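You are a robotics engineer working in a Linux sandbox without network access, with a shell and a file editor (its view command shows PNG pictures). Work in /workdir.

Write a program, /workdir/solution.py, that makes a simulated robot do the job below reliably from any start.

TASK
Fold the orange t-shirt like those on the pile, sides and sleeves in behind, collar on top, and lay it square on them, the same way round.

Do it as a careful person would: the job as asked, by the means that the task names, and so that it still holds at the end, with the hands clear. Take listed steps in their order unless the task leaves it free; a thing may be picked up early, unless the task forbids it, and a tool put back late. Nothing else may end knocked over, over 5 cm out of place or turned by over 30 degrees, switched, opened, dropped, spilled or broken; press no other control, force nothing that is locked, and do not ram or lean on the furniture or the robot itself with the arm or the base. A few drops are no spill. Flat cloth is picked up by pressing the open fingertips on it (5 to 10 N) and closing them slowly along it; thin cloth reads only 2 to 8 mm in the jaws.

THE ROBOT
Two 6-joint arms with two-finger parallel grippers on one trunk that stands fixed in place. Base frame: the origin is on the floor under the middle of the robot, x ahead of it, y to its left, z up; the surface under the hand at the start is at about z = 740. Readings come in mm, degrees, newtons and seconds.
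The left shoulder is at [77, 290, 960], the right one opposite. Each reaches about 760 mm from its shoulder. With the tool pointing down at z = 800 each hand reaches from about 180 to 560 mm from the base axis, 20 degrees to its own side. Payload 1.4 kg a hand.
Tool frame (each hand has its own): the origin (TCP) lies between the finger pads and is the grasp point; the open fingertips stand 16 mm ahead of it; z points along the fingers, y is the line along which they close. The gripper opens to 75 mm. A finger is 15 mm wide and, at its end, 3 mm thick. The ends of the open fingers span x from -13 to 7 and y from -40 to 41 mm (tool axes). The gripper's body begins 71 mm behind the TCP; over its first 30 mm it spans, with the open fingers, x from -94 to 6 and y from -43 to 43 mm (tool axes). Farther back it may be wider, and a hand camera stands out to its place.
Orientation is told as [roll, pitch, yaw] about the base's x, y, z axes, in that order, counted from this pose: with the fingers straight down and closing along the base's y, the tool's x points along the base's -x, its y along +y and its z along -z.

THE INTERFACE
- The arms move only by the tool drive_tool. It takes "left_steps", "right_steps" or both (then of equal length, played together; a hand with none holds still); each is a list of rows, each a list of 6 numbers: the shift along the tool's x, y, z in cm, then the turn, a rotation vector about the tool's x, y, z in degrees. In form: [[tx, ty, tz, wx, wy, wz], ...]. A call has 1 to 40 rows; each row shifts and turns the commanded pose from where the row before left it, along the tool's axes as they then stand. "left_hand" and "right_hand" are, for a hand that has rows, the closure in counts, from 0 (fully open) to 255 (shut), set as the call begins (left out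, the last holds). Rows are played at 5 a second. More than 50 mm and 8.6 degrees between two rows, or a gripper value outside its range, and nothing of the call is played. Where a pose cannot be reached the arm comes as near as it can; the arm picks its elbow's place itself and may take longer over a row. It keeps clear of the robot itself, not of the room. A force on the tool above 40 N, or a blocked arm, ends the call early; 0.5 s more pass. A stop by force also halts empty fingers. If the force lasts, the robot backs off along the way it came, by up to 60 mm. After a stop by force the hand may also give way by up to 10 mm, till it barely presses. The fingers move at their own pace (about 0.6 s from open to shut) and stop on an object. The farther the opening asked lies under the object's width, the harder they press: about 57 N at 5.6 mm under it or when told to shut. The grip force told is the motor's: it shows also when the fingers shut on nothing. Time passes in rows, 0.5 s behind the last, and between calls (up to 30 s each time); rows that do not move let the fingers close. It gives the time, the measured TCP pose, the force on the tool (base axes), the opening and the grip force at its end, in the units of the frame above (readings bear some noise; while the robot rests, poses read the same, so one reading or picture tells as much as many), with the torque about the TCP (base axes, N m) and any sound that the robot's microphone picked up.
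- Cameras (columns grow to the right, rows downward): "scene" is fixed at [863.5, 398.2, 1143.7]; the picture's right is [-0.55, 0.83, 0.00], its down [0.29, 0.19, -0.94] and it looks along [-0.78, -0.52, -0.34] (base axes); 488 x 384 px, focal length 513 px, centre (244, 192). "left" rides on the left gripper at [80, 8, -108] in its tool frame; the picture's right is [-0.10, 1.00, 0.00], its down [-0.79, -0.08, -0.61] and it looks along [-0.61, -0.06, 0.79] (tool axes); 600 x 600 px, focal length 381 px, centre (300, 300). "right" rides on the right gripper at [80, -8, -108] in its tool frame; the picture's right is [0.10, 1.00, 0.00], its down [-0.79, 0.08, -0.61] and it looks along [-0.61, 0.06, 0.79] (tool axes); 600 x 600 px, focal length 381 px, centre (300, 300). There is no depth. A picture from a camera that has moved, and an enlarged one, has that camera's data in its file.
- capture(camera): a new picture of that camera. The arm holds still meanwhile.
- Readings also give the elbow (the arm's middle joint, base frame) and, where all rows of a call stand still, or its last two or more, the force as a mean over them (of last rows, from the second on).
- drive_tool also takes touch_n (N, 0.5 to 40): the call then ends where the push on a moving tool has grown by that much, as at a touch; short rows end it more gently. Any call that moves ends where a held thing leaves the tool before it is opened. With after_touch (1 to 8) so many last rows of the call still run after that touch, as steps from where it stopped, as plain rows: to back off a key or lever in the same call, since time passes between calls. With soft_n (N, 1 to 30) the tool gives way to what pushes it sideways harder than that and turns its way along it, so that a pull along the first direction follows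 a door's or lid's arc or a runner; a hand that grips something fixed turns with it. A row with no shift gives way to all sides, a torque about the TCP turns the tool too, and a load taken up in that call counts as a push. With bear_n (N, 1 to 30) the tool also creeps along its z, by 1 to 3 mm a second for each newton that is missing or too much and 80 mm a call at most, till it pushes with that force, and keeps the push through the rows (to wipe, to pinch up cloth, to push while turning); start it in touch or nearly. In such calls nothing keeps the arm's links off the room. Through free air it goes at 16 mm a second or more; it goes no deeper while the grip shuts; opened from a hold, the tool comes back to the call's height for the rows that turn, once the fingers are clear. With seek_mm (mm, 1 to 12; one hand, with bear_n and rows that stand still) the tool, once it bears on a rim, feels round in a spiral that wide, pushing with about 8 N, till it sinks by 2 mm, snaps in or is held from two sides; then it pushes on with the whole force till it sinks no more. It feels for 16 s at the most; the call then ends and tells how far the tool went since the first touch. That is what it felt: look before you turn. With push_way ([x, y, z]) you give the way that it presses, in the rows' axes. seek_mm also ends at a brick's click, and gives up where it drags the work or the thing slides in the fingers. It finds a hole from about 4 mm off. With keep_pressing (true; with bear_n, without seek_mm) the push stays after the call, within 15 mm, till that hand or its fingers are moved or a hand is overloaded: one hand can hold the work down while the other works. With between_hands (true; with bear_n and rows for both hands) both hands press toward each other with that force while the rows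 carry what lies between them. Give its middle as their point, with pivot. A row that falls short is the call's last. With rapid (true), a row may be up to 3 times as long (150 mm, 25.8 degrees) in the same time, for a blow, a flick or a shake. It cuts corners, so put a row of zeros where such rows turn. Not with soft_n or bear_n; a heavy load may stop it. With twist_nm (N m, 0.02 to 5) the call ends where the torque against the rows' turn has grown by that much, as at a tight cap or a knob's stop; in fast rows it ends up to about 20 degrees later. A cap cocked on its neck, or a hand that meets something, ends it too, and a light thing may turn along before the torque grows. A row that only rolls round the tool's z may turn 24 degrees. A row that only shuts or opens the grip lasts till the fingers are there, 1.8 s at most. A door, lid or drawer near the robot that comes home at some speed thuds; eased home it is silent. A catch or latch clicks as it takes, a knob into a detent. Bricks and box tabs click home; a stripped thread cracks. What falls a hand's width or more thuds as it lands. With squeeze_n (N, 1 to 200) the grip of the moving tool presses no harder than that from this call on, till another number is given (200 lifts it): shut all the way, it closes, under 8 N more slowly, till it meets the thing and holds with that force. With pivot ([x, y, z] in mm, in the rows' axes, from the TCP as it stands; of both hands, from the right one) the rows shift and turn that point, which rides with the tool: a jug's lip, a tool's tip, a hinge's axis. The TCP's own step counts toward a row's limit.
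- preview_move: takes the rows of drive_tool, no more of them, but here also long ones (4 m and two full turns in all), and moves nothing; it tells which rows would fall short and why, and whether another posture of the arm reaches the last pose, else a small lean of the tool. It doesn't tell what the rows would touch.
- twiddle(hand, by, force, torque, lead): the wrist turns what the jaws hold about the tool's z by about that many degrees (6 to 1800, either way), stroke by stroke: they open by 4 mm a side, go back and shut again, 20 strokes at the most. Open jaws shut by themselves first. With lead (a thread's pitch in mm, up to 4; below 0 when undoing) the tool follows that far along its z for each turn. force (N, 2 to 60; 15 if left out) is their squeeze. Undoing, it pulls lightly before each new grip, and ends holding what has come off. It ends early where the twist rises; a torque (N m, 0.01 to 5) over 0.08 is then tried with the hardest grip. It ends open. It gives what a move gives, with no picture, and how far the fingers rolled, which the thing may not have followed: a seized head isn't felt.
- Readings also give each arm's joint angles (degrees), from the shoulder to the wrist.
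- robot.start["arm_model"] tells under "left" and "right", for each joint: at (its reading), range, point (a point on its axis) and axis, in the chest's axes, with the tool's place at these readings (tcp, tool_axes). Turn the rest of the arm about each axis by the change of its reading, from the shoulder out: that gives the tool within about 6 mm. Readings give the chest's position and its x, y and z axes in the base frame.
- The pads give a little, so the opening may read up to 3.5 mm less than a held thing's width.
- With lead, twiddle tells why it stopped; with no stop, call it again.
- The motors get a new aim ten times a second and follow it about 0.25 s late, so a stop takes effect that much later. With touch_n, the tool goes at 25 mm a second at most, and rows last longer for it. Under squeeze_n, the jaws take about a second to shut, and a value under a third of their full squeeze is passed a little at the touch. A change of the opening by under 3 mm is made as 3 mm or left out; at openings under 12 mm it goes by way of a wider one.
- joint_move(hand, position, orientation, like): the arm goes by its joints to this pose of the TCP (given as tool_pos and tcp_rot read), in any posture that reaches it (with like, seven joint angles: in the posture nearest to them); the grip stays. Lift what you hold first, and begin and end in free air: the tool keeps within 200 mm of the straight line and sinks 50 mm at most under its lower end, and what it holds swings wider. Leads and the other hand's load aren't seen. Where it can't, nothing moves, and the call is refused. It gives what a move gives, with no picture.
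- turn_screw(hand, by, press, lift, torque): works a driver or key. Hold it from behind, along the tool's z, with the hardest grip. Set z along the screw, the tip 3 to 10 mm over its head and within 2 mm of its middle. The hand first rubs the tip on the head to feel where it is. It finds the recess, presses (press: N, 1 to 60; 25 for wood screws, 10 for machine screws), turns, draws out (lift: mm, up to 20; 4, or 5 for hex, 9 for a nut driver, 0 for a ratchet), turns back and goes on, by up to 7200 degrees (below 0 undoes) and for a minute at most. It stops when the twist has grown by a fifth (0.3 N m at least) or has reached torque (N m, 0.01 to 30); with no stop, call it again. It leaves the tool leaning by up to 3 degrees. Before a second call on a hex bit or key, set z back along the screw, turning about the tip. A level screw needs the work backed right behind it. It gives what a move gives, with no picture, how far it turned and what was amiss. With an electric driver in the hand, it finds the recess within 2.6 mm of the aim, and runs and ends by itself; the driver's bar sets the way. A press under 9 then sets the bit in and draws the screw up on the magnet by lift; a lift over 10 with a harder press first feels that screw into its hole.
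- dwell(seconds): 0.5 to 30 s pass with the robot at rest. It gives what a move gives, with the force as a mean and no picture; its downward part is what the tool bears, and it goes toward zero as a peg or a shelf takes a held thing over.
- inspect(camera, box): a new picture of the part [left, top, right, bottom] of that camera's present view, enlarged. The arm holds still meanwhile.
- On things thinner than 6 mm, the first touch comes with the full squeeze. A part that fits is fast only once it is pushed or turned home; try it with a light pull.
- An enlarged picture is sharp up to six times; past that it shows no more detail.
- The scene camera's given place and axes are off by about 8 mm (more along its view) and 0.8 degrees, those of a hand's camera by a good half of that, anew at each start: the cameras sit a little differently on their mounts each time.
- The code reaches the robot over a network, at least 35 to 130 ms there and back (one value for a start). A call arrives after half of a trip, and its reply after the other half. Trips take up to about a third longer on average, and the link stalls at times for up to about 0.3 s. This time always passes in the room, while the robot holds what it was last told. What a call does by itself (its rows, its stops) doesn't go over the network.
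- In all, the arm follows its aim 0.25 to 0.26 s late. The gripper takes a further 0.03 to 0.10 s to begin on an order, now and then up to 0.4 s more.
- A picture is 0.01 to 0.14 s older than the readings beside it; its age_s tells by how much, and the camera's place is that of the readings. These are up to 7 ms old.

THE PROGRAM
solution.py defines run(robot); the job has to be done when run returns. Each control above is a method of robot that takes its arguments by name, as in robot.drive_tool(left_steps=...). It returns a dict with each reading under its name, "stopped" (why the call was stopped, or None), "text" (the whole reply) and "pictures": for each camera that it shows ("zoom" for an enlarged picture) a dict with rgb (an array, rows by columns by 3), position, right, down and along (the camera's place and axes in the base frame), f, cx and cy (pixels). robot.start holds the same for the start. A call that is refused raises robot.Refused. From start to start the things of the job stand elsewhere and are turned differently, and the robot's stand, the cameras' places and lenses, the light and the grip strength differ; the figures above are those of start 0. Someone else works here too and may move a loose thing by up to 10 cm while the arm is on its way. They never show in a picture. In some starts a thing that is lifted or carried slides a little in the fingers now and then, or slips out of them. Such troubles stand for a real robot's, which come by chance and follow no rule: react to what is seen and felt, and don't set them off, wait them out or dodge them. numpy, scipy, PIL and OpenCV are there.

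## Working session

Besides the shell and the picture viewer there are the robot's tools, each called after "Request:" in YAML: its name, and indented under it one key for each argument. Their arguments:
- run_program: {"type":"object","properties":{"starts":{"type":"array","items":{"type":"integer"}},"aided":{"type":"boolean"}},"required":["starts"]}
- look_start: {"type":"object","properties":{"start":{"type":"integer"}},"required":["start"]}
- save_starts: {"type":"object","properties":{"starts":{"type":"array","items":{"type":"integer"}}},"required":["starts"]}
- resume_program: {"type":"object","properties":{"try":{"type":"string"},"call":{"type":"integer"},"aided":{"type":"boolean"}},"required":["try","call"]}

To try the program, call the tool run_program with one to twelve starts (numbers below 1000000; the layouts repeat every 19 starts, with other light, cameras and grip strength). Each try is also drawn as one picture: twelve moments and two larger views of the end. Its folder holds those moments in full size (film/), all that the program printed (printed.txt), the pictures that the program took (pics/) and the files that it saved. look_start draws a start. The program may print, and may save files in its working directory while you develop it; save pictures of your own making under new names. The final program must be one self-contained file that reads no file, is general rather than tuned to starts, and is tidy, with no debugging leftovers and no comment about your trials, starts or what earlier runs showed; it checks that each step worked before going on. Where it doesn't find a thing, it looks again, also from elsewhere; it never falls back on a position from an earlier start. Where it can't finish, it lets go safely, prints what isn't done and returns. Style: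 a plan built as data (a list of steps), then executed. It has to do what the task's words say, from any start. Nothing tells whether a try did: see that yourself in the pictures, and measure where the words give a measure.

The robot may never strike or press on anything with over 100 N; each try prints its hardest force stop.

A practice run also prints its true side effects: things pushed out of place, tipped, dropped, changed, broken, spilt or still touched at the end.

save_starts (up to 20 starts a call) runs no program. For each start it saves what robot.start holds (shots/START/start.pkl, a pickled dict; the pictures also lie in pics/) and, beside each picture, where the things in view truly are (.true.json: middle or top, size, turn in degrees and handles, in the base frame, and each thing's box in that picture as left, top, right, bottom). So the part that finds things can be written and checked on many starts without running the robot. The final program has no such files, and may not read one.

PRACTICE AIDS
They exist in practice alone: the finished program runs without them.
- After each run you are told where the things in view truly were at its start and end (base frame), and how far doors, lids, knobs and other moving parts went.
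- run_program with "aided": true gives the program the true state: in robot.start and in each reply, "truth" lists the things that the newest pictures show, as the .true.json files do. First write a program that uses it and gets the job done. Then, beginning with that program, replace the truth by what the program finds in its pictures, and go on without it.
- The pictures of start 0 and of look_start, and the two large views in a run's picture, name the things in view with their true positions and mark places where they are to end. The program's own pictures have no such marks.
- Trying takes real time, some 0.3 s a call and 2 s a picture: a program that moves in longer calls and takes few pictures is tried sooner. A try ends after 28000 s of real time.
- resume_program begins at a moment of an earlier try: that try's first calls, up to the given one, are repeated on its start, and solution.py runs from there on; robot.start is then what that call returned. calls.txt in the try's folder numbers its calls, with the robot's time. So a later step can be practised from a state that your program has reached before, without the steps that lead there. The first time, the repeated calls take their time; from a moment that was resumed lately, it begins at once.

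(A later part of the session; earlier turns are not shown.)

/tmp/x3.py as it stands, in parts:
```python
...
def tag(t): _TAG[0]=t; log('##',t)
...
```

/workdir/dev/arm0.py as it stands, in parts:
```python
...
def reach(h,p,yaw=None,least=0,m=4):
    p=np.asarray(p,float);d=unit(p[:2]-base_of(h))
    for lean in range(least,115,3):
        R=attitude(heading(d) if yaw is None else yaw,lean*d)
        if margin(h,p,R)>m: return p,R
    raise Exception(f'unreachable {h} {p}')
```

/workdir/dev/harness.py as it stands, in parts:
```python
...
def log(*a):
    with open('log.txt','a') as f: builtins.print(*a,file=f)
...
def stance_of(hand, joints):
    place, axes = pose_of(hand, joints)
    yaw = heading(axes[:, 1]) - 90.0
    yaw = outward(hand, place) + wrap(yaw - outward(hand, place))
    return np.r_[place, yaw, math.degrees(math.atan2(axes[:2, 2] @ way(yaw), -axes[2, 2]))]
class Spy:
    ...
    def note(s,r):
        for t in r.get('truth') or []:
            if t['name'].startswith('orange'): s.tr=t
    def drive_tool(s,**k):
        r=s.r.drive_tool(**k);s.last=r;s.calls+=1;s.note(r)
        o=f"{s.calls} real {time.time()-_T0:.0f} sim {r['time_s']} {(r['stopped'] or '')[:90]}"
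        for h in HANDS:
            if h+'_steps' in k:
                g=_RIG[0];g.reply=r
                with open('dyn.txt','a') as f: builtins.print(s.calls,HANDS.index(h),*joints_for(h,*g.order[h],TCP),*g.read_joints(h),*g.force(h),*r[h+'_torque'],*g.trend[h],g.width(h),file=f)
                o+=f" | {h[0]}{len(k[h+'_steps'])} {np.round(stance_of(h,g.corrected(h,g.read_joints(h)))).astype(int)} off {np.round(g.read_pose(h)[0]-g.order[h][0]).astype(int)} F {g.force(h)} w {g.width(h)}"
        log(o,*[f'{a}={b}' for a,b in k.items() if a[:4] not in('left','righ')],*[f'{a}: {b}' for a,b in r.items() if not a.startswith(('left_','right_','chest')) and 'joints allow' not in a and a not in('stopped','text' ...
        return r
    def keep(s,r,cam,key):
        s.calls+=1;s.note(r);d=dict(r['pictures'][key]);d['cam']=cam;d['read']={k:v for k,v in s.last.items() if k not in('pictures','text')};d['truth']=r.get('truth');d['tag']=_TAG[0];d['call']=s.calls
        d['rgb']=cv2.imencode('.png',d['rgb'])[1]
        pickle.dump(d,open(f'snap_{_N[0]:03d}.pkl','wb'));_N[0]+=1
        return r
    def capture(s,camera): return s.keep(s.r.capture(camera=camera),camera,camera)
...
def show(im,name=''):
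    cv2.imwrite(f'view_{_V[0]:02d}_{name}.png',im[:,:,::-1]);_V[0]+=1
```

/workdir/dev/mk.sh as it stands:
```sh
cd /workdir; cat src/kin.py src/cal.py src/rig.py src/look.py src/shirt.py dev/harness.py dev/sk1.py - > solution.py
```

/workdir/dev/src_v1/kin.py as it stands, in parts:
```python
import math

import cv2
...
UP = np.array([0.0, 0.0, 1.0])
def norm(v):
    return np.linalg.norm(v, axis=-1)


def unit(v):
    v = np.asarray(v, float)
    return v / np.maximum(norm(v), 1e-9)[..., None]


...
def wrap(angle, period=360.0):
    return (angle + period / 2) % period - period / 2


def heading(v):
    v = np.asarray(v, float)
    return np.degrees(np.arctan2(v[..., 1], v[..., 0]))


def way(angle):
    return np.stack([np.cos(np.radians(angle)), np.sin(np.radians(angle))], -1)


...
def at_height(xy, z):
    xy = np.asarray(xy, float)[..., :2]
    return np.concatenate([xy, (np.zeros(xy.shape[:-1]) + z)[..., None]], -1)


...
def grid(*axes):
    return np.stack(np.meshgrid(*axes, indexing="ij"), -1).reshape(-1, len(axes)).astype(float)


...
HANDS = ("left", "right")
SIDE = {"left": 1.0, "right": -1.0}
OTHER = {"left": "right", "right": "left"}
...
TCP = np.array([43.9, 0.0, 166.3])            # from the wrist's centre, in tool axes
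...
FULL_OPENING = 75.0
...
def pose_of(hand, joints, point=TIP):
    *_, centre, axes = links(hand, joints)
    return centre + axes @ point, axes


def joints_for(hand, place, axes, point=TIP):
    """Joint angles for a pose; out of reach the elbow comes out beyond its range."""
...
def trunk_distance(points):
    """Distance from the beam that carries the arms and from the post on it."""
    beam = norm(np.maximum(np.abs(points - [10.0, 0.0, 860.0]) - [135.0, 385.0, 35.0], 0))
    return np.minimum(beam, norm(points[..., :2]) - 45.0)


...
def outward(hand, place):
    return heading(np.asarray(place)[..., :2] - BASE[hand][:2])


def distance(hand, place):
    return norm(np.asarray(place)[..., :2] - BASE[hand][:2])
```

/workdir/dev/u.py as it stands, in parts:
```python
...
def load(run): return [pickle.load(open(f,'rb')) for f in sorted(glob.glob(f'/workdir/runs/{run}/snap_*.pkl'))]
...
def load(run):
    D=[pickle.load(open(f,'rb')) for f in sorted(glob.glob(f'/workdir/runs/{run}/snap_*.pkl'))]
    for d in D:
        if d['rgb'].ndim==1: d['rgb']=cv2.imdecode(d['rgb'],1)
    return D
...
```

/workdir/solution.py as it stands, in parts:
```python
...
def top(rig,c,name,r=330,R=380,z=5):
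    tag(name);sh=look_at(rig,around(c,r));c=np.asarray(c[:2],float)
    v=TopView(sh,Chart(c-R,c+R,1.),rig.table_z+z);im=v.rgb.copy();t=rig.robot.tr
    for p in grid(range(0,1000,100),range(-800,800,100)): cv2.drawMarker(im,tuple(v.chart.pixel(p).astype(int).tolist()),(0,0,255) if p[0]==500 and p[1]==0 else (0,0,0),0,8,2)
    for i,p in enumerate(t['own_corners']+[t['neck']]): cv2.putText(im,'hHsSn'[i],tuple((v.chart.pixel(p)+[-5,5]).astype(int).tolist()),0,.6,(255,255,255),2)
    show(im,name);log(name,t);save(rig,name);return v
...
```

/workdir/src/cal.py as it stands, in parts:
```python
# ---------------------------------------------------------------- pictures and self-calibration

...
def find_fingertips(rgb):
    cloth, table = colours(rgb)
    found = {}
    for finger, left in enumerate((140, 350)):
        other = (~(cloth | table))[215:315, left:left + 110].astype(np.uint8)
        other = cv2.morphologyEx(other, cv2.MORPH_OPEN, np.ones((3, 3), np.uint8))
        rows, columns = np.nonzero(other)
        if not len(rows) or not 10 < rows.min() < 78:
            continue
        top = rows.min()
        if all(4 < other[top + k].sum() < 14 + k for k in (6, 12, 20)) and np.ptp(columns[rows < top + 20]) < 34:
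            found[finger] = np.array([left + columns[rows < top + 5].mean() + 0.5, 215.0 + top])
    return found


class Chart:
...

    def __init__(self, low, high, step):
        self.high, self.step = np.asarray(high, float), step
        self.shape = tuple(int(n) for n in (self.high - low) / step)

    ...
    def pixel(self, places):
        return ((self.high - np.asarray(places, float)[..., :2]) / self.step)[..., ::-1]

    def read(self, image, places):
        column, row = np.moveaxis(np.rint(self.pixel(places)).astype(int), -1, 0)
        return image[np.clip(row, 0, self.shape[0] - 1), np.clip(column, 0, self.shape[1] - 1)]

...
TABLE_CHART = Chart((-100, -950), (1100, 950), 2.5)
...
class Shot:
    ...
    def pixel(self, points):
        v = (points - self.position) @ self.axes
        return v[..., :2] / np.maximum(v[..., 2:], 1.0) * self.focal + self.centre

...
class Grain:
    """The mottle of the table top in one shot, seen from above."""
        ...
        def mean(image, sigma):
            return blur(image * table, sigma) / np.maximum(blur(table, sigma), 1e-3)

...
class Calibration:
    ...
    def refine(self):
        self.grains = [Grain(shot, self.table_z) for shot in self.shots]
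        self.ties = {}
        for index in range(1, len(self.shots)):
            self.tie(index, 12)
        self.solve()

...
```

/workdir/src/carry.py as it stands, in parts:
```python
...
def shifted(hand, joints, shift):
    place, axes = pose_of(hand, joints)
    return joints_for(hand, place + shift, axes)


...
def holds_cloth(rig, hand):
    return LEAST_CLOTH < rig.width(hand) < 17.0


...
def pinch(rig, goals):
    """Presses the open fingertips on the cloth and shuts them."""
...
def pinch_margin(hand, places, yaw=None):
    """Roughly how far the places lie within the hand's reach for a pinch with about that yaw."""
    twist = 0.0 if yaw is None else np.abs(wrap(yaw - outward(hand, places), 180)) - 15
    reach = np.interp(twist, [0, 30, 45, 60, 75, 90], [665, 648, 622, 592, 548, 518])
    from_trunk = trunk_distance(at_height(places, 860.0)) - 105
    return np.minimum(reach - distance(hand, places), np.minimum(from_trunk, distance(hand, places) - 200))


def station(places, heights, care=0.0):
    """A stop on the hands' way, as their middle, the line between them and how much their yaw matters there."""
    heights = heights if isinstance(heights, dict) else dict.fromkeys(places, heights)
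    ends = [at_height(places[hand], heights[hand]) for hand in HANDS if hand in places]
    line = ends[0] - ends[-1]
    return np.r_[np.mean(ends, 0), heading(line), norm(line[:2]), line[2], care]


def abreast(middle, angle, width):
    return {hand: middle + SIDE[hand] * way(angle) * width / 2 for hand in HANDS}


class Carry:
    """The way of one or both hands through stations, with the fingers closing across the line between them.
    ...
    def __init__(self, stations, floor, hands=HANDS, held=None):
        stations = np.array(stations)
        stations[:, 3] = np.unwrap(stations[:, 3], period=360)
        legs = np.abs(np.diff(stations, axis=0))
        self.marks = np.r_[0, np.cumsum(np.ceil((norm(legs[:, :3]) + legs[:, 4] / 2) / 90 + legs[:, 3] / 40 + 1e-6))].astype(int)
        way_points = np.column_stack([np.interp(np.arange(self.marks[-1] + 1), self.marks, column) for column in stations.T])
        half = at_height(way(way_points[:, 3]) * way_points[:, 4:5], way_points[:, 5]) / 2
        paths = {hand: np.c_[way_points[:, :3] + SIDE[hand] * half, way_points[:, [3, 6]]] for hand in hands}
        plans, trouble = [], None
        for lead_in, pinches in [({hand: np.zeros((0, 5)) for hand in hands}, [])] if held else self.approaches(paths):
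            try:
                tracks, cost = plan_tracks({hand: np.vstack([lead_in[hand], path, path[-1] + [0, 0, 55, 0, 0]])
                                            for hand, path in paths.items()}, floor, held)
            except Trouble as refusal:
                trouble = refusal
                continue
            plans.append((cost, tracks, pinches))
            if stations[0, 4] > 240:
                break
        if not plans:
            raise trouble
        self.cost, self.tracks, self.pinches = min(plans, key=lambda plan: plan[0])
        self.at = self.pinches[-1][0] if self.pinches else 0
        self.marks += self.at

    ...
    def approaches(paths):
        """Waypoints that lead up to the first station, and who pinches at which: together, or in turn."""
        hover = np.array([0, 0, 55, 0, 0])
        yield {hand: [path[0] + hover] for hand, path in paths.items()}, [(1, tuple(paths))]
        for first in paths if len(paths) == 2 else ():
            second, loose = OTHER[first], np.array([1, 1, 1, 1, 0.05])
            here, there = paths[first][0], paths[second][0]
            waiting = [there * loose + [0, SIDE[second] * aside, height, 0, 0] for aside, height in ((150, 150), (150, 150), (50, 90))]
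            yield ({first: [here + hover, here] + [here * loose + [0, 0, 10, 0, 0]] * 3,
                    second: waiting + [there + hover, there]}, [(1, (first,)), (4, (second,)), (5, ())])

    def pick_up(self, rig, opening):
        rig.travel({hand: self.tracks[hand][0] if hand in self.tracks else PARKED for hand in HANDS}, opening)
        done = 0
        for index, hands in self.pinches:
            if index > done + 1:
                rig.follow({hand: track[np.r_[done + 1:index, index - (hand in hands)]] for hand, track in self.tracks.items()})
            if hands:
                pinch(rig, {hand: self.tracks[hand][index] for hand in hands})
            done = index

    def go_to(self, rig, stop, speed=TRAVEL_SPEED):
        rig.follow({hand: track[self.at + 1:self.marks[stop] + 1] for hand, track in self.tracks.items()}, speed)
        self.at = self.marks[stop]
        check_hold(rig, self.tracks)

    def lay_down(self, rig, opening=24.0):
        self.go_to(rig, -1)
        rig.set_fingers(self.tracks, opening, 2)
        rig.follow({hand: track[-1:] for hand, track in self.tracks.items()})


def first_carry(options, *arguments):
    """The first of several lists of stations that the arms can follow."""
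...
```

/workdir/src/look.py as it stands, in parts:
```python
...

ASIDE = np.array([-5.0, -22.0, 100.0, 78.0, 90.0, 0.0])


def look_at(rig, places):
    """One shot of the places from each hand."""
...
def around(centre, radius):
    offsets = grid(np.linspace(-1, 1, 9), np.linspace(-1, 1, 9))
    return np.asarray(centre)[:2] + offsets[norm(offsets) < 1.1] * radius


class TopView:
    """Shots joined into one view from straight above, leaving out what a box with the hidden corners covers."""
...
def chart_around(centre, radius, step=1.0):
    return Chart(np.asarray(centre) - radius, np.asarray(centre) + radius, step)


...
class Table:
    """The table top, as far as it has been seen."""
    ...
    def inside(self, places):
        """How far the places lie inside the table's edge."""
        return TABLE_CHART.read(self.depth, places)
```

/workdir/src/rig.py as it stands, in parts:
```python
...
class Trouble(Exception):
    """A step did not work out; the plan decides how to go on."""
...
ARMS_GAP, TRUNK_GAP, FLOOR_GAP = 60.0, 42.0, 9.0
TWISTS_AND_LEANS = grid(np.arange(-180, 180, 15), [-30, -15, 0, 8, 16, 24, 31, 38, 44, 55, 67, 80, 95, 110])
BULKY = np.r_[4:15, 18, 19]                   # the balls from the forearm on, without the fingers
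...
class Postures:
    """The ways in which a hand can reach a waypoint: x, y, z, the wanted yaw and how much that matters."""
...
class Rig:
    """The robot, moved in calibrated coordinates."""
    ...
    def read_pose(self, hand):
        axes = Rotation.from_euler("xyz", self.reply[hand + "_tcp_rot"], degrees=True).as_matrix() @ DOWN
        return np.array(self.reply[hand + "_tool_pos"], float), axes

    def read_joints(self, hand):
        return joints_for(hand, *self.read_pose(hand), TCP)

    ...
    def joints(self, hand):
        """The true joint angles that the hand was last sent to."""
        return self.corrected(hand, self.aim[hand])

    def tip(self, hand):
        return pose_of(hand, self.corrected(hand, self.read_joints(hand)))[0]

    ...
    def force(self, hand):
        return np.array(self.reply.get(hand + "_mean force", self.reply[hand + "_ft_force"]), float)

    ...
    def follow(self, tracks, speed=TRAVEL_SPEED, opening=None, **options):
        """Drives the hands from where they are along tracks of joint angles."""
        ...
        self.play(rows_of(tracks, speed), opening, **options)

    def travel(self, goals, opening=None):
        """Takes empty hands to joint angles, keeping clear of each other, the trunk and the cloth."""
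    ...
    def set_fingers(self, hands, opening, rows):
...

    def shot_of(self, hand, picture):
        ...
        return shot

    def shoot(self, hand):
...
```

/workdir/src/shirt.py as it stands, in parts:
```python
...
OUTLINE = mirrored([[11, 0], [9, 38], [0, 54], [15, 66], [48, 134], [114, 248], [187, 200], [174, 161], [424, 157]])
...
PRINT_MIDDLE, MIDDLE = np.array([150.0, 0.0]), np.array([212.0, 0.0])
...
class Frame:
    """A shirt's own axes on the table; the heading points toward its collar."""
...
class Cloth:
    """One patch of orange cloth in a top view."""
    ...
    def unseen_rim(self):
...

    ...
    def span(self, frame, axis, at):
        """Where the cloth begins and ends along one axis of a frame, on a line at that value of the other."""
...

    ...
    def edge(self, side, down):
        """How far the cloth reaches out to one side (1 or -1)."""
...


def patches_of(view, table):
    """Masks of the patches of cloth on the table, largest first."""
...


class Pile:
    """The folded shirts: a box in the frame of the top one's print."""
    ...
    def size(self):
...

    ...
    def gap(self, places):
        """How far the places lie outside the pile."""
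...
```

```bash
cd /workdir; python3 - <<'E'
s=open('src/carry.py').read()
s=s.replace("[({hand: np.zeros((0, 5)) for hand in hands}, [])]","[({hand: paths[hand][:1] for hand in hands}, [])]")
s=s.replace("np.vstack([lead_in[hand], path, path[-1]","np.vstack([lead_in[hand], path[1:], path[-1]")
s=s.replace("yield {hand: [path[0] + hover] for","yield {hand: [path[0] + hover, path[0]] for").replace(", (5, ())])","])")
s=s.replace('''            if hands:
                pinch(rig, {hand: self.tracks[hand][index] for hand in hands})''','''            pinch(rig, {hand: self.tracks[hand][index] for hand in hands})''')
s=s.replace("Waypoints that lead up to the first station","Waypoints up to the first station")
open('src/carry.py','w').write(s)
E
cat > src/job.py <<'E'
# ---------------------------------------------------------------- the folds, as ways for the hands

SHIRT_LENGTH, BODY_SIDE, SLEEVE_SIDE = 424.0, 158.0, 248.0
FOLD_BULGE = 6.0                              # a fold comes to lie this far outside the line that was held


def by_hand(a, b):
    return dict(zip(HANDS, sorted((a, b), key=lambda place: -place[1])))


def moved(places, shift=0.0, stretch=0.0):
    apart = unit(places["left"] - places["right"])
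    return {hand: place + shift + SIDE[hand] * apart * stretch / 2 for hand, place in places.items()}


def side_fold_way(places, inward, z):
    """Lifts the fold line till the side hangs free, and brings it back so that the side goes under."""
    return [station(moved(places, inward * shift, stretch), z + height, care) for shift, height, stretch, care in
            ((0, 0, 0, 3), (40, 100, 30, 0.3), (150, 188, 50, 0.1), (145, 170, 50, 0.1), (70, 92, 50, 0.3), (-4, 12, 50, 2))]


def half_fold_way(places, z, pile):
    """Lifts the strip by its middle till both halves hang, and takes it to the pile."""
    return [station(places, z, 3), station(moved(places, 0, 10), z + 110, 0.4),
            station(moved(places, 0, 22), z + 255, 0.2)] + laying_way(norm(places["left"] - places["right"]) + 22, pile)[:1]


def laying_way(width, pile):
    """Sets the hanging collar down at the pile's collar and lays the rest toward its other end."""
    stations = []
    for down, height, care in ((15, 250, 0.1), (2, 212, 0.1), (85, 135, 0.2), (160, 62, 0.4), (200, 26, 0.8)):
        places = abreast(pile.frame.place([down, pile.box[1].mean()]), pile.frame.angle + 90, width)
        stations.append(station({hand: within_reach(hand, place, pile.top + height, -pile.frame.up)
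                                 for hand, place in places.items()}, pile.top + height, care))
    return stations


def reach_at(z):
    return np.interp(z, [750, 770, 790, 810, 850, 900, 1000, 1100, 1250], [660, 695, 700, 728, 760, 776, 776, 762, 705])


def within_reach(hand, place, z, back):
    """The place, drawn back along a direction as far as the hand's reach at that height asks for."""
    trail = place + np.outer(np.arange(0, 400, 2), back)
    return trail[np.maximum(distance(hand, trail), reach_at(z)).argmin()]


def clear_of_trunk(place):
    """The place, moved ahead till what hangs from it misses the robot's trunk."""
    trail = place + np.outer(np.arange(0, 400, 2), [1, 0])
    return trail[(trunk_distance(at_height(trail, 860.0)) > 55).argmax()]


def find_work_place(table, pile):
    """The frame in which the flat shirt is best laid: on the table, off the pile and with all folds in reach."""
    middles, z, found = grid(np.arange(280, 580, 10), np.arange(-350, 400, 10)), pile.bottom, []
    for angle in pile.frame.angle + np.arange(-100, 101, 4):
        def at(down, side):
            return middles + Frame((0, 0), angle, MIDDLE).place([down, side])
        upper, lower = HANDS if way(angle)[1] > 0 else HANDS[::-1]
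        margins = []
        for side, hand in zip((1, -1), HANDS):
            margins += [pinch_margin(upper, at(45, 83 * side), angle), pinch_margin(lower, at(400, 83 * side), angle),
                        pinch_margin(hand, at(220, 76 * side), angle + 90), at(220, 76 * side)[:, 0] - 310,
                        695 - distance(upper, at(80, 243 * side)), table.inside(at(424, 90 * side)) + 12,
                        table.inside(at(20, 90 * side)) + 12, table.inside(at(424, BODY_SIDE * side)) + 55,
                        pile.gap(at(424, 130 * side)), pile.gap(at(424, 90 * side)) - 25, pile.gap(at(15, 90 * side)) - 25,
                        pile.gap(at(220, 130 * side)), pile.gap(at(150, 200 * side))]
        cost = np.exp(np.minimum(-np.array(margins) / 14, 30)).sum(0)
        found.append((cost.min(), Frame(middles[cost.argmin()], angle, MIDDLE)))
    checked = []
    for cost, frame in sorted(found, key=lambda one: one[0])[:8]:
        places = {hand: frame.place([220, 76 * SIDE[hand]]) for hand in HANDS}
        try:
            checked.append((cost + Carry(half_fold_way(places, z, pile), pile.floor).cost / 5, frame))
        except Trouble:
            continue
    if not checked:
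        raise Trouble("there is no place where both hands could fold the shirt and take it to the pile")
    return min(checked, key=lambda one: one[0])[1]


# ---------------------------------------------------------------- the job

class Job:
    def __init__(self, robot):
        self.rig = Rig(robot)
        self.table = self.pile = self.work_place = self.shirt = None
        self.folded, self.holds_used, self.laid = [], [], False

    @property
    def z(self):
        return self.rig.table_z

    # ---- looking

    def survey(self):
        """Looks the table over, calibrates the hands on it and finds the pile and the shirt."""
        rig, shots = self.rig, []
        if not rig.calibration.shots:
            shots += [rig.shot_of(hand, rig.robot.start["pictures"][hand]) for hand in HANDS]
        rig.travel(dict.fromkeys(HANDS, OVERLOOK), FULL_OPENING)
        shots += [rig.shoot(hand) for hand in HANDS]
        for centre in ((430, 280), (430, -280)):
            shots += look_at(rig, around(centre, 380))
        rig.calibration.refine()
        self.table = Table(shots, self.z)
        view = TopView(shots, TABLE_CHART, self.z + 35)
        masks = patches_of(view, self.table)
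        if not masks:
            raise Trouble("there is no cloth to be seen")
        guess = max((Cloth(view, mask) for mask in masks[:4]), key=lambda cloth: cloth.print_score).middle
        close = look_at(rig, around(guess, 190))
        self.pile = Pile(close, guess, self.table, self.z)
        self.table = Table(shots + close, self.z)
        self.work_place = find_work_place(self.table, self.pile)
        self.look(self.shirt_in(shots, TABLE_CHART).middle, 200)

    def shirt_in(self, shots, chart):
        view = TopView(shots, chart, self.z + 6, self.pile.corners(9))
        masks = patches_of(view, self.table)
        if not masks:
            raise Trouble("the shirt is not to be seen")
        return Cloth(view, masks[0])

    def look(self, centre, radius):
        """Finds the shirt about that place, with more shots for as long as a part of its rim is out of sight."""
        shots, wanted, self.shirt = [], around(centre, radius), None
        for elsewhere in ((430, 300), (430, -300), (650, 0), None):
            shots += look_at(self.rig, wanted)
            self.pile.follow(shots[-2:])
            try:
                rough = self.shirt_in(shots, TABLE_CHART)
            except Trouble:
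                if elsewhere is None:
                    raise
                wanted = around(elsewhere, 380)
                continue
            self.shirt = self.shirt_in(shots, chart_around(rough.middle, 400))
            unseen = self.shirt.unseen_rim()
            unseen = unseen[(self.table.inside(unseen) > 12) & (self.pile.gap(unseen) > 45)]
            if len(unseen) < 3:
                return
            wanted = np.vstack([around(spot, 70)[::5] for spot in unseen[::len(unseen) // 6 + 1]])

    # ---- spreading the shirt out

    def band_is_flat(self):
        """Whether the middle band of the shirt, which will show in the end, lies flat with its front up."""
        shirt = self.shirt
        ends = np.array([shirt.ends(side) for side in (-68, -54, 0, 54, 68)])
        on_table = self.table.inside(shirt.frame.place([[SHIRT_LENGTH, side] for side in (-68, -54, 0, 54, 68)])) > 0
        return bool(shirt.front_up and np.all(np.abs(ends[:, 0] - [16, 3, 11, 3, 16]) < 14)
                    and np.all(np.abs(ends[on_table, 1] - SHIRT_LENGTH) < 20)
                    and norm(shirt.frame.own(shirt.print_frame.place(PRINT_MIDDLE)) - PRINT_MIDDLE) < 20)

    def is_spread(self):
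        return self.band_is_flat() and all(self.shirt.edge(side, down) > 112 or side in self.folded
                                           for side in (1, -1) for down in (80, 150, 250, 350))

    def side_hold(self, side, hands):
        """The outermost places at a side's sleeve and hem that these hands can pinch, in the shirt's axes."""
        points = self.shirt.inset(15)
        points = points[self.table.inside(points) > 12]
        down, out = (self.shirt.frame.own(points) * [1, side]).T
        picks = []
        for hand, region, merit in zip(hands, ((down > 15) & (down < 195), down > 385), (out - 0.6 * down, out + down)):
            fits = np.flatnonzero(region & (out > 45) & (pinch_margin(hand, points) > 0))
            if not len(fits):
                return None
            picks.append(fits[merit[fits].argmax()])
        return points[picks], np.c_[down, out][picks]

    def side_lay_ways(self, hands, points, own):
        """Hangs the shirt from one side and lays it out at the work place, away from the robot."""
        frame, z = self.work_place, self.z
        side = np.sign(frame.left[0])
        onward = frame.left * side
        sleeve = np.clip((own[0, 1] - 130) / 100, 0, 1)
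        own = own + [[0, 10 * sleeve], [12, 0]]
        own[0, 0] = own[1, 0] - max(340 * sleeve, own[1, 0] - own[0, 0] + 25 * (1 - sleeve))
        ends = dict(zip(hands, frame.place(own * [1, side])))
        picked = dict(zip(hands, points))
        for short in (0, 25, 60):
            stations = [station(picked, z), station({hand: within_reach(hand, picked[hand], z + 200, -way(outward(hand, picked[hand])))
                                                     for hand in hands}, z + 200)]
            for laid, lift in ((-SLEEVE_SIDE + 60, 105), (-SLEEVE_SIDE, 45), (-SLEEVE_SIDE, -10), (-150, -20), (-30, -8),
                               (own[:, 1].min(), 14), (own[:, 1].max(), 16)):
                hanging = dict(zip(hands, np.maximum(own[:, 1] - laid, 0)))
                stations.append(station({hand: clear_of_trunk(ends[hand] - onward * (hanging[hand] + short)) for hand in hands},
                                        {hand: z + hanging[hand] + lift for hand in hands}))
            yield stations

    def lift_ways(self, points, width):
        """Takes two places of the shirt up till it hangs free, the hands side by side."""
        middle = np.array([420.0, self.work_place.place(MIDDLE)[1]])
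        for places in (by_hand(*points), dict(zip(HANDS, list(by_hand(*points).values())[::-1]))):
            if all(pinch_margin(hand, place) > -15 for hand, place in places.items()):
                yield [station(places, self.z), station(places, self.z + 150),
                       station(abreast(middle, 90, width), self.z + 470)]

    def holds(self):
        """Ways to take the shirt up, as (merit, name, ways, whether the hands still have to pull it taut)."""
        shirt, points = self.shirt, self.shirt.inset(15)
        points = points[self.table.inside(points) > 12]
        if shirt.fit > 520 or shirt.front_up:
            hands = HANDS if self.work_place.up[1] > 0 else HANDS[::-1]
            for side in (1, -1):
                hold = self.side_hold(side, hands)
                if hold is not None:
                    face_up = side * self.work_place.left[0] * (1 if shirt.front_up else -1) > 0
                    wide = hold[1][:, 1].min() > 112
                    yield 2 + 3 * wide + face_up, f"side {side}", self.side_lay_ways(hands, *hold), False
            down, out = shirt.frame.own(points).T
            for name, merit, region, slant in (("sleeves", 4.5, (down < 195) & (np.abs(out) > 185), -0.6),
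                                               ("hem", 4, (down > 385) & (np.abs(out) > 112), 1.0)):
                if (region & (out > 0)).any() and (region & (out < 0)).any():
                    pair = points[region][[(side * out + slant * down)[region].argmax() for side in (1, -1)]]
                    yield merit, name, self.lift_ways(pair, norm(pair[0] - pair[1])), True
        corners = cv2.approxPolyDP(cv2.convexHull(points.astype(np.float32)), 4, True)[:, 0].astype(float)
        pairs = sorted(itertools.combinations(corners, 2), key=lambda pair: -norm(pair[0] - pair[1]))
        yield 1, "ends", (stations for pair in pairs if norm(pair[0] - pair[1]) > 120
                          for stations in self.lift_ways(pair, norm(pair[0] - pair[1]))), True

    def pull_taut(self, stop):
        """Moves the hands apart till the cloth pulls on them, and gives the width at which it just hangs straight."""
        rig = self.rig
        widths = np.arange(stop[4], 640, 35)
        carry = Carry([np.r_[stop[:4], width, 0, 0] for width in widths], self.pile.floor, HANDS, rig.held(HANDS))
        for index, width in enumerate(widths):
            if index:
                carry.go_to(rig, index)
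            pull = (rig.force("right") - rig.force("left"))[:2] @ way(stop[3]) / 2
            if pull > 2.6:
                break
        return width - min(45, 9 * max(pull - 1.5, 0))

    def spread(self):
        """Takes the shirt up by the best two places that show and lays it out again."""
        self.folded, self.laid = [], False
        trouble = None
        for _, name, ways, slack in sorted(self.holds(), key=lambda hold: 2 * self.holds_used[-3:].count(hold[1]) - hold[0]):
            try:
                carry = first_carry(ways, self.pile.floor)
                break
            except Trouble as refusal:
                trouble = refusal
        else:
            raise trouble
        self.holds_used.append(name)
        carry.pick_up(self.rig, 36)
        middle = self.work_place.place(MIDDLE)
        if slack:
            carry.go_to(self.rig, -1)
            width, middle = self.pull_taut(carry.stations[-1]), np.array([470.0, middle[1]])
            carry = first_carry(([station(abreast(np.array([x - short, middle[1]]), 90, width), self.z + height) for x, height in
                                  ((400, 470), (290, 465), (290, 390), (400, 255), (540, 125), (675, 30))]
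                                 for short in (0, 25, 50, 80)), self.pile.floor, HANDS, self.rig.held(HANDS))
        carry.lay_down(self.rig, 30)
        self.look(middle, 330)

    # ---- folding

    def side_is_folded(self, side):
        edges = np.array([self.shirt.edge(side, down) for down in range(60, 390, 40)])
        return bool(np.all(np.abs(edges - self.pile.size[1] / 2) < 24))

    def sides_folded(self, count):
        return len(self.folded) >= count

    def fold_side(self):
        """Folds the next side, with its sleeve, in behind."""
        shirt, frame = self.shirt, self.shirt.frame
        side = -self.folded[0] if self.folded else -int(np.sign(frame.left[0]))
        width, points = self.pile.size[1], []
        for end, down, inset in ((0, 60, 22), (1, 380, -24)):
            out = side * ((width - shirt.edge(-side, down) if self.folded else width / 2) - FOLD_BULGE)
            points.append(frame.place([shirt.ends(out)[end] + inset, out]))
        carry = Carry(side_fold_way(by_hand(*points), -side * frame.left, self.z), self.pile.floor)
        carry.pick_up(self.rig, 44)
        folded, self.folded = self.folded + [side], []
        carry.lay_down(self.rig, 20)
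        self.look(frame.place(MIDDLE), 290)
        if all(self.side_is_folded(side) for side in folded):
            self.folded = folded

    def fold_and_lay(self):
        """Lifts the strip by its middle, so that the lower half goes behind, and lays it on the pile."""
        shirt, rig, pile = self.shirt, self.rig, self.pile
        down = (shirt.ends(0)[1] + 18) / 2
        places = {hand: shirt.frame.place([down, SIDE[hand] * (shirt.edge(SIDE[hand], down) - 14)]) for hand in HANDS}
        stations = half_fold_way(places, self.z, pile)
        carry = Carry(stations + laying_way(stations[-1][4], pile)[1:], pile.floor)
        carry.pick_up(rig, 52)
        carry.go_to(rig, 2)
        carry.go_to(rig, 3)
        carry.lay_down(rig)
        self.laid = True
        self.final = look_at(rig, around(pile.middle, 190))


E
python3 - <<'E'
s=open('/workdir/src/kin.py').read()
s=s.replace("import math\n","import itertools\nimport math\n",1);open('/workdir/src/kin.py','w').write(s)
s=open('/workdir/src/look.py').read()
s=s.replace("ASIDE = np.array([-5.0, -22.0, 100.0, 78.0, 90.0, 0.0])","ASIDE = np.array([-5.0, -22.0, 100.0, 78.0, 90.0, 0.0])\nOVERLOOK = np.array([40.0, -15.0, 90.0, 80.0, 122.0, -110.0])");open('/workdir/src/look.py','w').write(s)
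s=open('/workdir/src/rig.py').read()
s=s.replace('''    def tip(self, hand):''','''    def held(self, hands):
        return {hand: self.joints(hand) for hand in hands}

    def tip(self, hand):''');open('/workdir/src/rig.py','w').write(s)
s=open('/workdir/src/carry.py').read()
s=s.replace("        stations = np.array(stations)\n","        self.stations = stations = np.array(stations)\n").replace("self.at = self.pinches[-1][0] if self.pinches else 0\n        self.marks += self.at","self.marks += self.pinches[-1][0] if self.pinches else 0\n        self.at = self.marks[0] if self.pinches else -1");open('/workdir/src/carry.py','w').write(s)
E
cat > dev/hooks.py <<'E'
# ---- dev hooks
START=int(os.getcwd().split('start')[-1].split('_')[0]) if 'start' in os.getcwd() else 0
VAR=START//19
class _P(pickle.Pickler):
    def persistent_id(s,o):
        if isinstance(o,type) and globals().get(o.__name__) is o and o.__module__==Rig.__module__: return ('cls',o.__name__)
        if isinstance(o,(Spy,Grain)): return ('none',)
class _U(pickle.Unpickler):
    def persistent_load(s,p): return globals()[p[1]] if p[0]=='cls' else None
def dump(o,f):
    import gzip
    with gzip.open(f,'wb',1) as g: _P(g).dump(o)
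def undump(f):
    import gzip
    return _U(gzip.open(f)).load()
def save(job):
    r=job.rig.robot;c=job.rig.calibration;keep=[(s.rgb,s.clear) for s in c.shots];rp=job.rig.reply;job.rig.reply={k:v for k,v in rp.items() if k!='pictures'}
    for s in c.shots: s.rgb=None
    dump((job,r.calls,r.tr),f'state_{r.calls:03d}.pkl');job.rig.reply=rp
    for s,k in zip(c.shots,keep): s.rgb=k[0]
def load_state(run,call):
    job,calls,tr=undump(f'/workdir/runs/{run}/state_{call:03d}.pkl');c=job.rig.calibration
    for s in c.shots: s.rgb=cv2.imread(s.file)
    c.grains=[Grain(s,c.table_z) for s in c.shots];return job,calls,tr
def resume(robot,run,call):
    job,calls,tr=load_state(run,call);robot=job.rig.robot=Spy(robot);robot.calls=calls;robot.tr=tr;_RIG[0]=job.rig;_JOB[0]=job;return job
_JOB=[None]
def hook(cls,name):
    def deco(f):
        old=getattr(cls,name);setattr(cls,name,lambda *a,**k:f(old,*a,**k))
    return deco
@hook(Rig,'shot_of')
def _(old,s,h,p):
    x=old(s,h,p);x.file=os.path.abspath(f'shot_{len(s.calibration.shots):03d}.png');cv2.imwrite(x.file,x.rgb);return x
@hook(Job,'__init__')
def _(old,s,robot):
    old(s,Spy(robot));_RIG[0]=s.rig;_JOB[0]=s
def draw(job,view,frame=None,name=''):
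    im=view.rgb.copy();ch=view.chart;t=job.rig.robot.tr
    for p in grid(range(0,1000,100),range(-800,800,100)): cv2.drawMarker(im,tuple(ch.pixel(p).astype(int).tolist()),(0,0,255) if p[0]==500 and p[1]==0 else (0,0,0),0,8,2)
    if frame is not None: cv2.polylines(im,[ch.pixel(frame.place(OUTLINE)).astype(np.int32)],True,(0,0,255),1)
    if job.pile: cv2.polylines(im,[ch.pixel(job.pile.corners(0)[[0,1,3,2]]).astype(np.int32)],True,(255,255,0),1)
    if t:
        for i,p in enumerate(t['own_corners']+[t['neck']]): cv2.putText(im,'hHsSn'[i],tuple((ch.pixel(p)+[-5,5]).astype(int).tolist()),0,.6,(255,255,255),2)
    show(im,f'{job.rig.robot.calls}{name}')
@hook(Job,'look')
def _(old,s,*a):
    old(s,*a);c=s.shirt;t=s.rig.robot.tr or {}
    log('LOOK',s.rig.robot.calls,'mid',c.frame.place(MIDDLE),round(c.frame.angle),'fit',round(c.fit),'print',round(c.print_score,2),'area',c.area,'open',t.get('lies_open'),'top',t.get('top_z'),s.holds_used[-1:],s.folded,
        *(['\n  ends',*[c.ends(b) for b in(-68,-54,0,54,68)],'edges',*[c.span(c.frame,1,a) for a in range(60,410,80)],'pr',c.frame.own(c.print_frame.place(PRINT_MIDDLE))] if c.front_up else []))
    draw(s,c.view,c.frame,(s.holds_used or [''])[-1].replace(' ',''));save(s)
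@hook(Job,'survey')
def _(old,s):
    try: old(s)
    finally:
        p=s.pile
        if p: log('PILE',p.middle,p.frame.angle,p.box.ravel(),round(p.top,1),'table',round(s.z,1),'WORK',*((s.work_place.place(MIDDLE),s.work_place.angle) if s.work_place else ()))
        if not s.shirt: save(s)
@hook(Carry,'pick_up')
def _(old,s,rig,op):
    log('CARRY cost',round(float(s.cost),1),s.pinches)
    for i in s.marks: log('   ',*[np.round(stance_of(h,t[i])).astype(int) for h,t in s.tracks.items()])
    old(s,rig,op);log('PICKED',[rig.width(h) for h in s.tracks])
def peek(rig,cams=('scene',)):
    for c in cams: show(rig.robot.capture(camera=c)['pictures'][c]['rgb'],'p'+c[0])
def final_view(job):
    draw(job,TopView(job.final,chart_around(job.pile.middle,200,.5),job.pile.top+12),None,'final');log('FINAL',job.rig.robot.tr)
E
python3 - <<'E'
s=open('/workdir/dev/harness.py').read()
a=s.index("        s.calls+=1;s.note(r);d=dict");b=s.index("        return r\n    def capture")
s=s[:a]+"        s.calls+=1;s.note(r)\n"+s[b:]
s=s.replace("                with open('dyn.txt','a') as f: builtins.print(s.calls,HANDS.index(h),*joints_for(h,*g.order[h],TCP),*g.read_joints(h),*g.force(h),*r[h+'_torque'],*g.trend[h],g.width(h),file=f)\n","")
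s=s.replace("off {np.round(g.read_pose(h)[0]-g.order[h][0]).astype(int)}","miss {np.round(pose_of(h,g.joints(h))[0]-g.tip(h)).astype(int)}")
open('/workdir/dev/harness.py','w').write(s)
E
echo 'cd /workdir; cat src/kin.py src/cal.py src/rig.py src/look.py src/shirt.py src/carry.py src/job.py dev/harness.py dev/hooks.py - > solution.py' > dev/mk.sh
cat > dev/fake.py <<'E'
# offline: work places for all layouts
import os;os.chdir('/tmp')
exec(open('/workdir/solution.py').read());log=print
L={0:(463,-353,1,215),2:(513,-203,1,265),3:(463,-253,1,215),6:(463,-203,1,215),9:(513,-303,1,265),10:(463,-303,1,215),16:(513,-253,1,265),1:(789,-134,46,204),17:(718,-205,46,104),15:(612,113,46,259),11:(148,-577,-44,259)}
def scene_of(k):
    x,y,a,e=L[k];p=Pile.__new__(Pile);p.frame=Frame((x,y),a,(110,0));p.box=np.array([[0,220.],[-90,90]]);p.top,p.bottom=782,740
    t=Table.__new__(Table);t.depth=TABLE_CHART.places()@way(a-1)-e;return t,p
if __name__=='__main__':
  for k in L:
    t,p=scene_of(k);t0=time.time()
    try: f=find_work_place(t,p)
    except Trouble as e: print(k,e);continue
    print(k,f.place(MIDDLE),f.angle,round(time.time()-t0,1),end=' ')
    j=Job.__new__(Job);j.work_place=f;j.pile=p
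    class R: table_z=740.
    j.rig=R
    pl={h:f.place([220,76*SIDE[h]]) for h in HANDS};st=half_fold_way(pl,740,p)
    for nm,w in [('x%d'%s,[side_fold_way(by_hand(f.place([45,83*s]),f.place([400,83*s])),-s*f.left,740)]) for s in(1,-1)]+[('lay',[st+laying_way(st[-1][4],p)[1:]]),('L3',j.side_lay_ways(HANDS,np.array([[650,360],[330,260.]]),np.array([[100,232],[410,143.]])))]:
        try: c=first_carry(w,p.floor);print(nm,round(float(c.cost),1),len(c.pinches),end=' | ')
        except Trouble as e: print(nm,e,end=' | ')
    print()
E
sh dev/mk.sh </dev/null; python3 dev/fake.py
```

```text
0 [450.  60.] 93.0 4.9 x1 3.9 1 | x-1 2.7 1 | lay 18.5 2 | L3 10.8 1 | 
2 [420. 140.] -91.0 3.9 x1 2.3 1 | x-1 3.5 1 | lay 29.4 2 | L3 the right hand cannot reach [449. 350. 804.] | 
3 [430. 130.] 81.0 4.2 x1 3.4 1 | x-1 2.3 1 | lay 19.8 2 | L3 the left hand cannot reach [ 205.  297. 1275.] | 
6 [470. 180.] 5.0 4.1 x1 27.1 1 | x-1 11.4 1 | lay 8.4 1 | L3 the right hand cannot reach [ 234.  469. 1176.] | 
9 [440.  90.] 89.0 4.3 x1 3.7 1 | x-1 2.4 1 | lay 20.1 2 | L3 the left hand cannot reach [ 200.  224. 1275.] | 
10 [440.  90.] 89.0 4.4 x1 3.7 1 | x-1 2.4 1 | lay 18.2 2 | L3 the left hand cannot reach [ 200.  224. 1275.] | 
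16 [440. 120.] 85.0 4.2 x1 3.5 1 | x-1 2.4 1 | lay 20.2 2 | L3 the left hand cannot reach [ 204.  271. 1275.] | 
1 [470. 190.] 6.0 3.4 x1 28.3 1 | x-1 12.0 1 | lay 44.8 1 | L3 the right hand cannot reach [ 229.  474. 1176.] | 
17 [440.  90.] 90.0 3.4 x1 3.7 1 | x-1 2.5 1 | lay 25.4 2 | L3 10.7 1 | 
15 [510. 150.] 2.0 1.8 x1 23.7 1 | x-1 the left hand cannot reach [680.  73. 740.] | lay 16.6 1 | L3 the left hand cannot reach [646. -27. 756.] | 
11 there is no place where both hands could fold the shirt and take it to the pile
```

```bash
cd /workdir; sed -i 's/\[-30, -15, 0, 8, 16, 24, 31, 38, 44, 55, 67, 80, 95, 110\]/[-62, -45, -30, -15, 0, 8, 16, 24, 31, 38, 44, 55, 67, 80, 95, 110]/' src/rig.py; sh dev/mk.sh </dev/null; cat > dev/t7.py <<'E'
__name__='x';exec(open('/workdir/dev/fake.py').read())
for z in (1150,1200,1240,1275):
    for x in range(100,300,10):
        try: Postures('left',np.array([60+x,300,z,0,0.]),lambda p:740.);print(z,x);break
        except Trouble: pass
src=open('/workdir/src/job.py').read();a=src.index('def find_work_place');b=src.index('    checked = []')
exec(src[a:b]+'    return found')
for k in (0,6,2,1):
    t,p=scene_of(k);print('layout',k)
    for c,f in find_work_place(t,p):
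        if not 44<f.angle<100: continue
        pl={h:f.place([220,76*SIDE[h]]) for h in HANDS}
        try:
            C=Carry(half_fold_way(pl,740,p),p.floor);print(f.angle,f.place(MIDDLE),round(c,1),round(float(C.cost),1),[(h[0],round(wrap(stance_of(h,C.tracks[h][i])[3]-f.angle-90,180))) for i,hs in C.pinches for h in hs],'end twist',[round(wrap(heading(pose_of(h,C.tracks[h][-2])[1][:,1])-heading(pose_of(h,C.tracks[h][C.marks[0]])[1][:,1])+f.angle-p.frame.angle)) for h in HANDS])
        except Trouble as e: print(f.angle,f.place(MIDDLE),round(c,1),e)
E
python3 dev/t7.py
```

```text
1150 130
1200 150
1240 150
1275 160
layout 0
45.0 [440. 110.] 3.4 13.7 [('l', 0), ('r', -30)] end twist [30, -30]
49.0 [440. 120.] 2.5 14.6 [('l', 0), ('r', -30)] end twist [30, -30]
53.0 [440. 120.] 1.8 16.2 [('r', 15), ('l', 0)] end twist [30, -15]
57.0 [440. 120.] 1.2 16.3 [('r', 15), ('l', -15)] end twist [45, -15]
61.0 [430. 110.] 0.8 16.1 [('r', 15), ('l', 0)] end twist [30, -15]
65.0 [430. 110.] 0.5 16.2 [('r', 15), ('l', 0)] end twist [30, -15]
69.0 [430. 100.] 0.3 16.0 [('r', 0), ('l', 0)] end twist [30, -15]
73.0 [430. 100.] 0.2 16.3 [('r', 15), ('l', 0)] end twist [30, -15]
77.0 [430.  90.] 0.1 16.0 [('r', 15), ('l', 0)] end twist [30, -15]
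81.0 [430.  90.] 0.1 16.8 [('r', 15), ('l', 0)] end twist [30, -15]
85.0 [440.  80.] 0.1 15.9 [('r', 0), ('l', 0)] end twist [30, -15]
89.0 [440.  70.] 0.0 15.2 [('r', 0), ('l', 0)] end twist [30, -15]
93.0 [450.  60.] 0.0 14.9 [('r', 15), ('l', 0)] end twist [30, -15]
97.0 [440.  60.] 0.0 16.5 [('r', 15), ('l', 0)] end twist [30, -15]
layout 6
45.0 [440. 130.] 5.4 11.2 [('l', 0), ('r', -30)] end twist [15, -15]
49.0 [440. 140.] 4.5 15.5 [('l', 0), ('r', -45)] end twist [15, 0]
53.0 [440. 140.] 3.6 15.7 [('r', 15), ('l', -15)] end twist [45, -15]
57.0 [430. 150.] 2.7 15.9 [('r', 15), ('l', -15)] end twist [45, -15]
61.0 [430. 150.] 2.2 16.0 [('r', 15), ('l', -15)] end twist [45, -15]
65.0 [420. 160.] 1.8 16.5 [('r', 15), ('l', -15)] end twist [45, -15]
69.0 [420. 160.] 1.4 16.7 [('r', 15), ('l', -15)] end twist [45, -15]
73.0 [420. 160.] 1.1 17.4 [('r', 15), ('l', -15)] end twist [45, -15]
77.0 [410. 160.] 0.9 21.5 [('r', 15), ('l', -15)] end twist [45, -30]
81.0 [410. 160.] 0.7 31.8 [('l', 0), ('r', 45)] end twist [60, 0]
85.0 [410. 160.] 0.6 34.7 [('r', 15), ('l', 30)] end twist [0, -45]
89.0 [410. 160.] 0.5 30.9 [('r', 15), ('l', -30)] end twist [60, -30]
93.0 [410. 160.] 0.5 32.6 [('r', 15), ('l', -30)] end twist [60, -30]
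97.0 [410. 160.] 0.6 30.9 [('r', 15), ('l', 15)] end twist [30, -15]
layout 2
45.0 [460. 120.] 11.5 16.1 [('l', 0), ('r', -45)] end twist [30, 0]
49.0 [460. 130.] 9.6 16.9 [('r', 30), ('l', 0)] end twist [30, -15]
53.0 [460. 140.] 7.8 16.9 [('r', 30), ('l', -15)] end twist [45, -15]
57.0 [450. 140.] 5.8 16.4 [('r', 15), ('l', -15)] end twist [45, -15]
61.0 [450. 150.] 4.5 17.4 [('r', 30), ('l', -15)] end twist [45, -15]
65.0 [450. 150.] 3.4 17.0 [('r', 15), ('l', -15)] end twist [45, -15]
69.0 [440. 150.] 2.5 16.8 [('r', 15), ('l', -15)] end twist [45, -15]
73.0 [440. 150.] 1.8 17.5 [('r', 15), ('l', -15)] end twist [45, -15]
77.0 [430. 160.] 1.4 18.1 [('r', 15), ('l', -15)] end twist [45, -15]
81.0 [430. 150.] 1.0 18.5 [('r', 15), ('l', 0)] end twist [30, -15]
85.0 [420. 160.] 0.7 22.2 [('r', 15), ('l', -15)] end twist [60, 0]
89.0 [420. 150.] 0.5 22.7 [('r', 15), ('l', -15)] end twist [45, 0]
93.0 [420. 150.] 0.4 25.4 [('r', 15), ('l', 0)] end twist [45, 0]
97.0 [420. 150.] 0.5 27.3 [('r', 15), ('l', 15)] end twist [30, -15]
layout 1
46.0 [450. 130.] 5.4 18.4 [('l', 0), ('r', -30)] end twist [10, -95]
50.0 [440. 140.] 4.4 20.9 [('r', 30), ('l', -15)] end twist [25, -20]
54.0 [440. 140.] 3.6 19.9 [('r', 15), ('l', -15)] end twist [25, -20]
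58.0 [440. 150.] 3.1 20.5 [('r', 15), ('l', -15)] end twist [25, -20]
62.0 [440. 150.] 3.1 20.3 [('r', 15), ('l', -15)] end twist [25, -20]
66.0 [450. 150.] 2.8 20.6 [('r', 15), ('l', -15)] end twist [25, -20]
70.0 [450. 150.] 2.5 21.4 [('r', 15), ('l', -15)] end twist [25, -20]
74.0 [450. 150.] 2.3 21.3 [('r', 15), ('l', -15)] end twist [25, -20]
78.0 [450. 150.] 2.0 21.3 [('r', 15), ('l', -15)] end twist [25, -20]
82.0 [460. 140.] 1.7 20.9 [('r', 15), ('l', 0)] end twist [10, -20]
86.0 [460. 140.] 1.5 20.8 [('r', 15), ('l', 0)] end twist [10, -20]
90.0 [450. 150.] 1.3 21.2 [('r', 15), ('l', 0)] end twist [10, -20]
94.0 [450. 150.] 1.2 21.5 [('r', 15), ('l', 0)] end twist [10, -20]
98.0 [450. 140.] 1.1 21.1 [('r', 15), ('l', 0)] end twist [10, -20]
```

```bash
cd /workdir; python3 - <<'E'
s=open('src/job.py').read()
s=s.replace("for angle in pile.frame.angle + np.arange(-100, 101, 4):","for angle in np.r_[-126:-45:8, 54:127:8]:")
s=s.replace("at(220, 76 * side)[:, 0] - 310","at(220, 76 * side)[:, 0] - 340")
s=s.replace("cost = np.exp(np.minimum(-np.array(margins) / 14, 30)).sum(0)","cost = np.exp(np.minimum(-np.array(margins) / 14, 30)).sum(0) + (wrap(angle - pile.frame.angle) / 60) ** 2")
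s=s.replace('''def clear_of_trunk(place):''','''def clear_of_trunk(hand, place):''').replace("return trail[(trunk_distance(at_height(trail, 860.0)) > 55).argmax()]","return trail[((trunk_distance(at_height(trail, 860.0)) > 55) & (distance(hand, trail) > 180)).argmax()]").replace("clear_of_trunk(ends[hand]","clear_of_trunk(hand, ends[hand]")
s+='''    # ---- after trouble

    def draw_out(self, hand):
        """Lays what one hand holds out in a line across the work place."""
        rig, middle = self.rig, self.work_place.place(MIDDLE)
        place, onward = pose_of(hand, rig.joints(hand))[0], way(62 * SIDE[hand])
        stops = [(place[:2], place[2] - self.z + 10), (place[:2], 380), (middle - 230 * onward, 500),
                 (middle - 230 * onward, 440), (middle, 220), (middle + 240 * onward, 30)]
        Carry([station({hand: clear_of_trunk(hand, within_reach(hand, spot, self.z + height, -way(outward(hand, spot))))},
                       self.z + height) for spot, height in stops], self.pile.floor, (hand,), rig.held((hand,))).lay_down(rig, 36)

    def let_go(self, hands):
        rig = self.rig
        rig.set_fingers(hands, 36, 2)
        lifted = {hand: shifted(hand, rig.joints(hand), 50 * UP) for hand in hands}
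        if all(slack(joints) > 0 for joints in lifted.values()):
            rig.follow({hand: joints[None] for hand, joints in lifted.items()})

    def recover(self):
        """Puts down whatever the hands still hold, and looks again."""
        rig = self.rig
        holding = [hand for hand in HANDS[::-1] if holds_cloth(rig, hand) and rig.tip(hand)[2] > self.z + 40][:1]
        self.let_go([hand for hand in HANDS if hand not in holding])
        for hand in holding:
            self.folded = []
            rig.travel({OTHER[hand]: PARKED})
            self.draw_out(hand)
        if self.work_place:
            self.look(self.work_place.place(MIDDLE), 340)


'''
s=s.replace("        self.final = look_at(rig, around(pile.middle, 190))\n\n\n","        self.final = look_at(rig, around(pile.middle, 190))\n\n")
open('src/job.py','w').write(s)
E
cat >> dev/hooks.py <<'E'
def go(job,limit=9,until=None):
    for _ in range(limit):
        act=Job.survey if job.shirt is None else Job.spread if not job.is_spread() else Job.fold_side if len(job.folded)<2 else Job.fold_and_lay
        if act is until: break
        tag(f"{[k for k,v in vars(Job).items() if v is act]} real {time.time()-_T0:.0f}")
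        try: act(job)
        except Trouble as e:
            log('TROUBLE',e)
            try: job.recover()
            except Trouble as e: log('TROUBLE in recover',e)
        if job.laid: final_view(job);break
E
sh dev/mk.sh <<'E'
def run(robot):
    go(Job(robot),6)
E
python3 dev/fake.py
```

```text
0 [440. 110.] 70.0 4.7 x1 3.0 1 | x-1 2.5 1 | lay 19.9 2 | L3 9.2 1 | 
2 [440. 150.] 86.0 4.1 x1 3.5 1 | x-1 2.4 1 | lay 21.0 2 | L3 10.7 1 | 
3 [440. 130.] 62.0 4.1 x1 2.6 1 | x-1 2.5 1 | lay 18.2 2 | L3 10.3 1 | 
6 [ 440. -130.] -62.0 3.3 x1 2.5 1 | x-1 2.6 1 | lay 23.8 1 | L3 the left hand cannot reach [ 229. -389. 1275.] | 
9 [450. 100.] 78.0 3.6 x1 3.4 1 | x-1 2.6 1 | lay 20.2 2 | L3 9.5 1 | 
10 [440. 110.] 70.0 4.0 x1 3.0 1 | x-1 2.5 1 | lay 18.7 2 | L3 9.2 1 | 
16 [450. 120.] 78.0 4.1 x1 3.3 1 | x-1 2.6 1 | lay 20.0 2 | L3 10.6 1 | 
1 [460. 140.] 86.0 3.2 x1 3.6 1 | x-1 2.7 1 | lay 31.7 2 | L3 9.7 1 | 
17 [450.  90.] 86.0 3.7 x1 3.7 1 | x-1 2.5 1 | lay 25.3 2 | L3 9.8 1 | 
15 [430. 150.] 110.0 1.6 x1 4.6 1 | x-1 8.6 1 | lay 27.7 2 | L3 12.2 1 | 
11 there is no place where both hands could fold the shirt and take it to the pile
```

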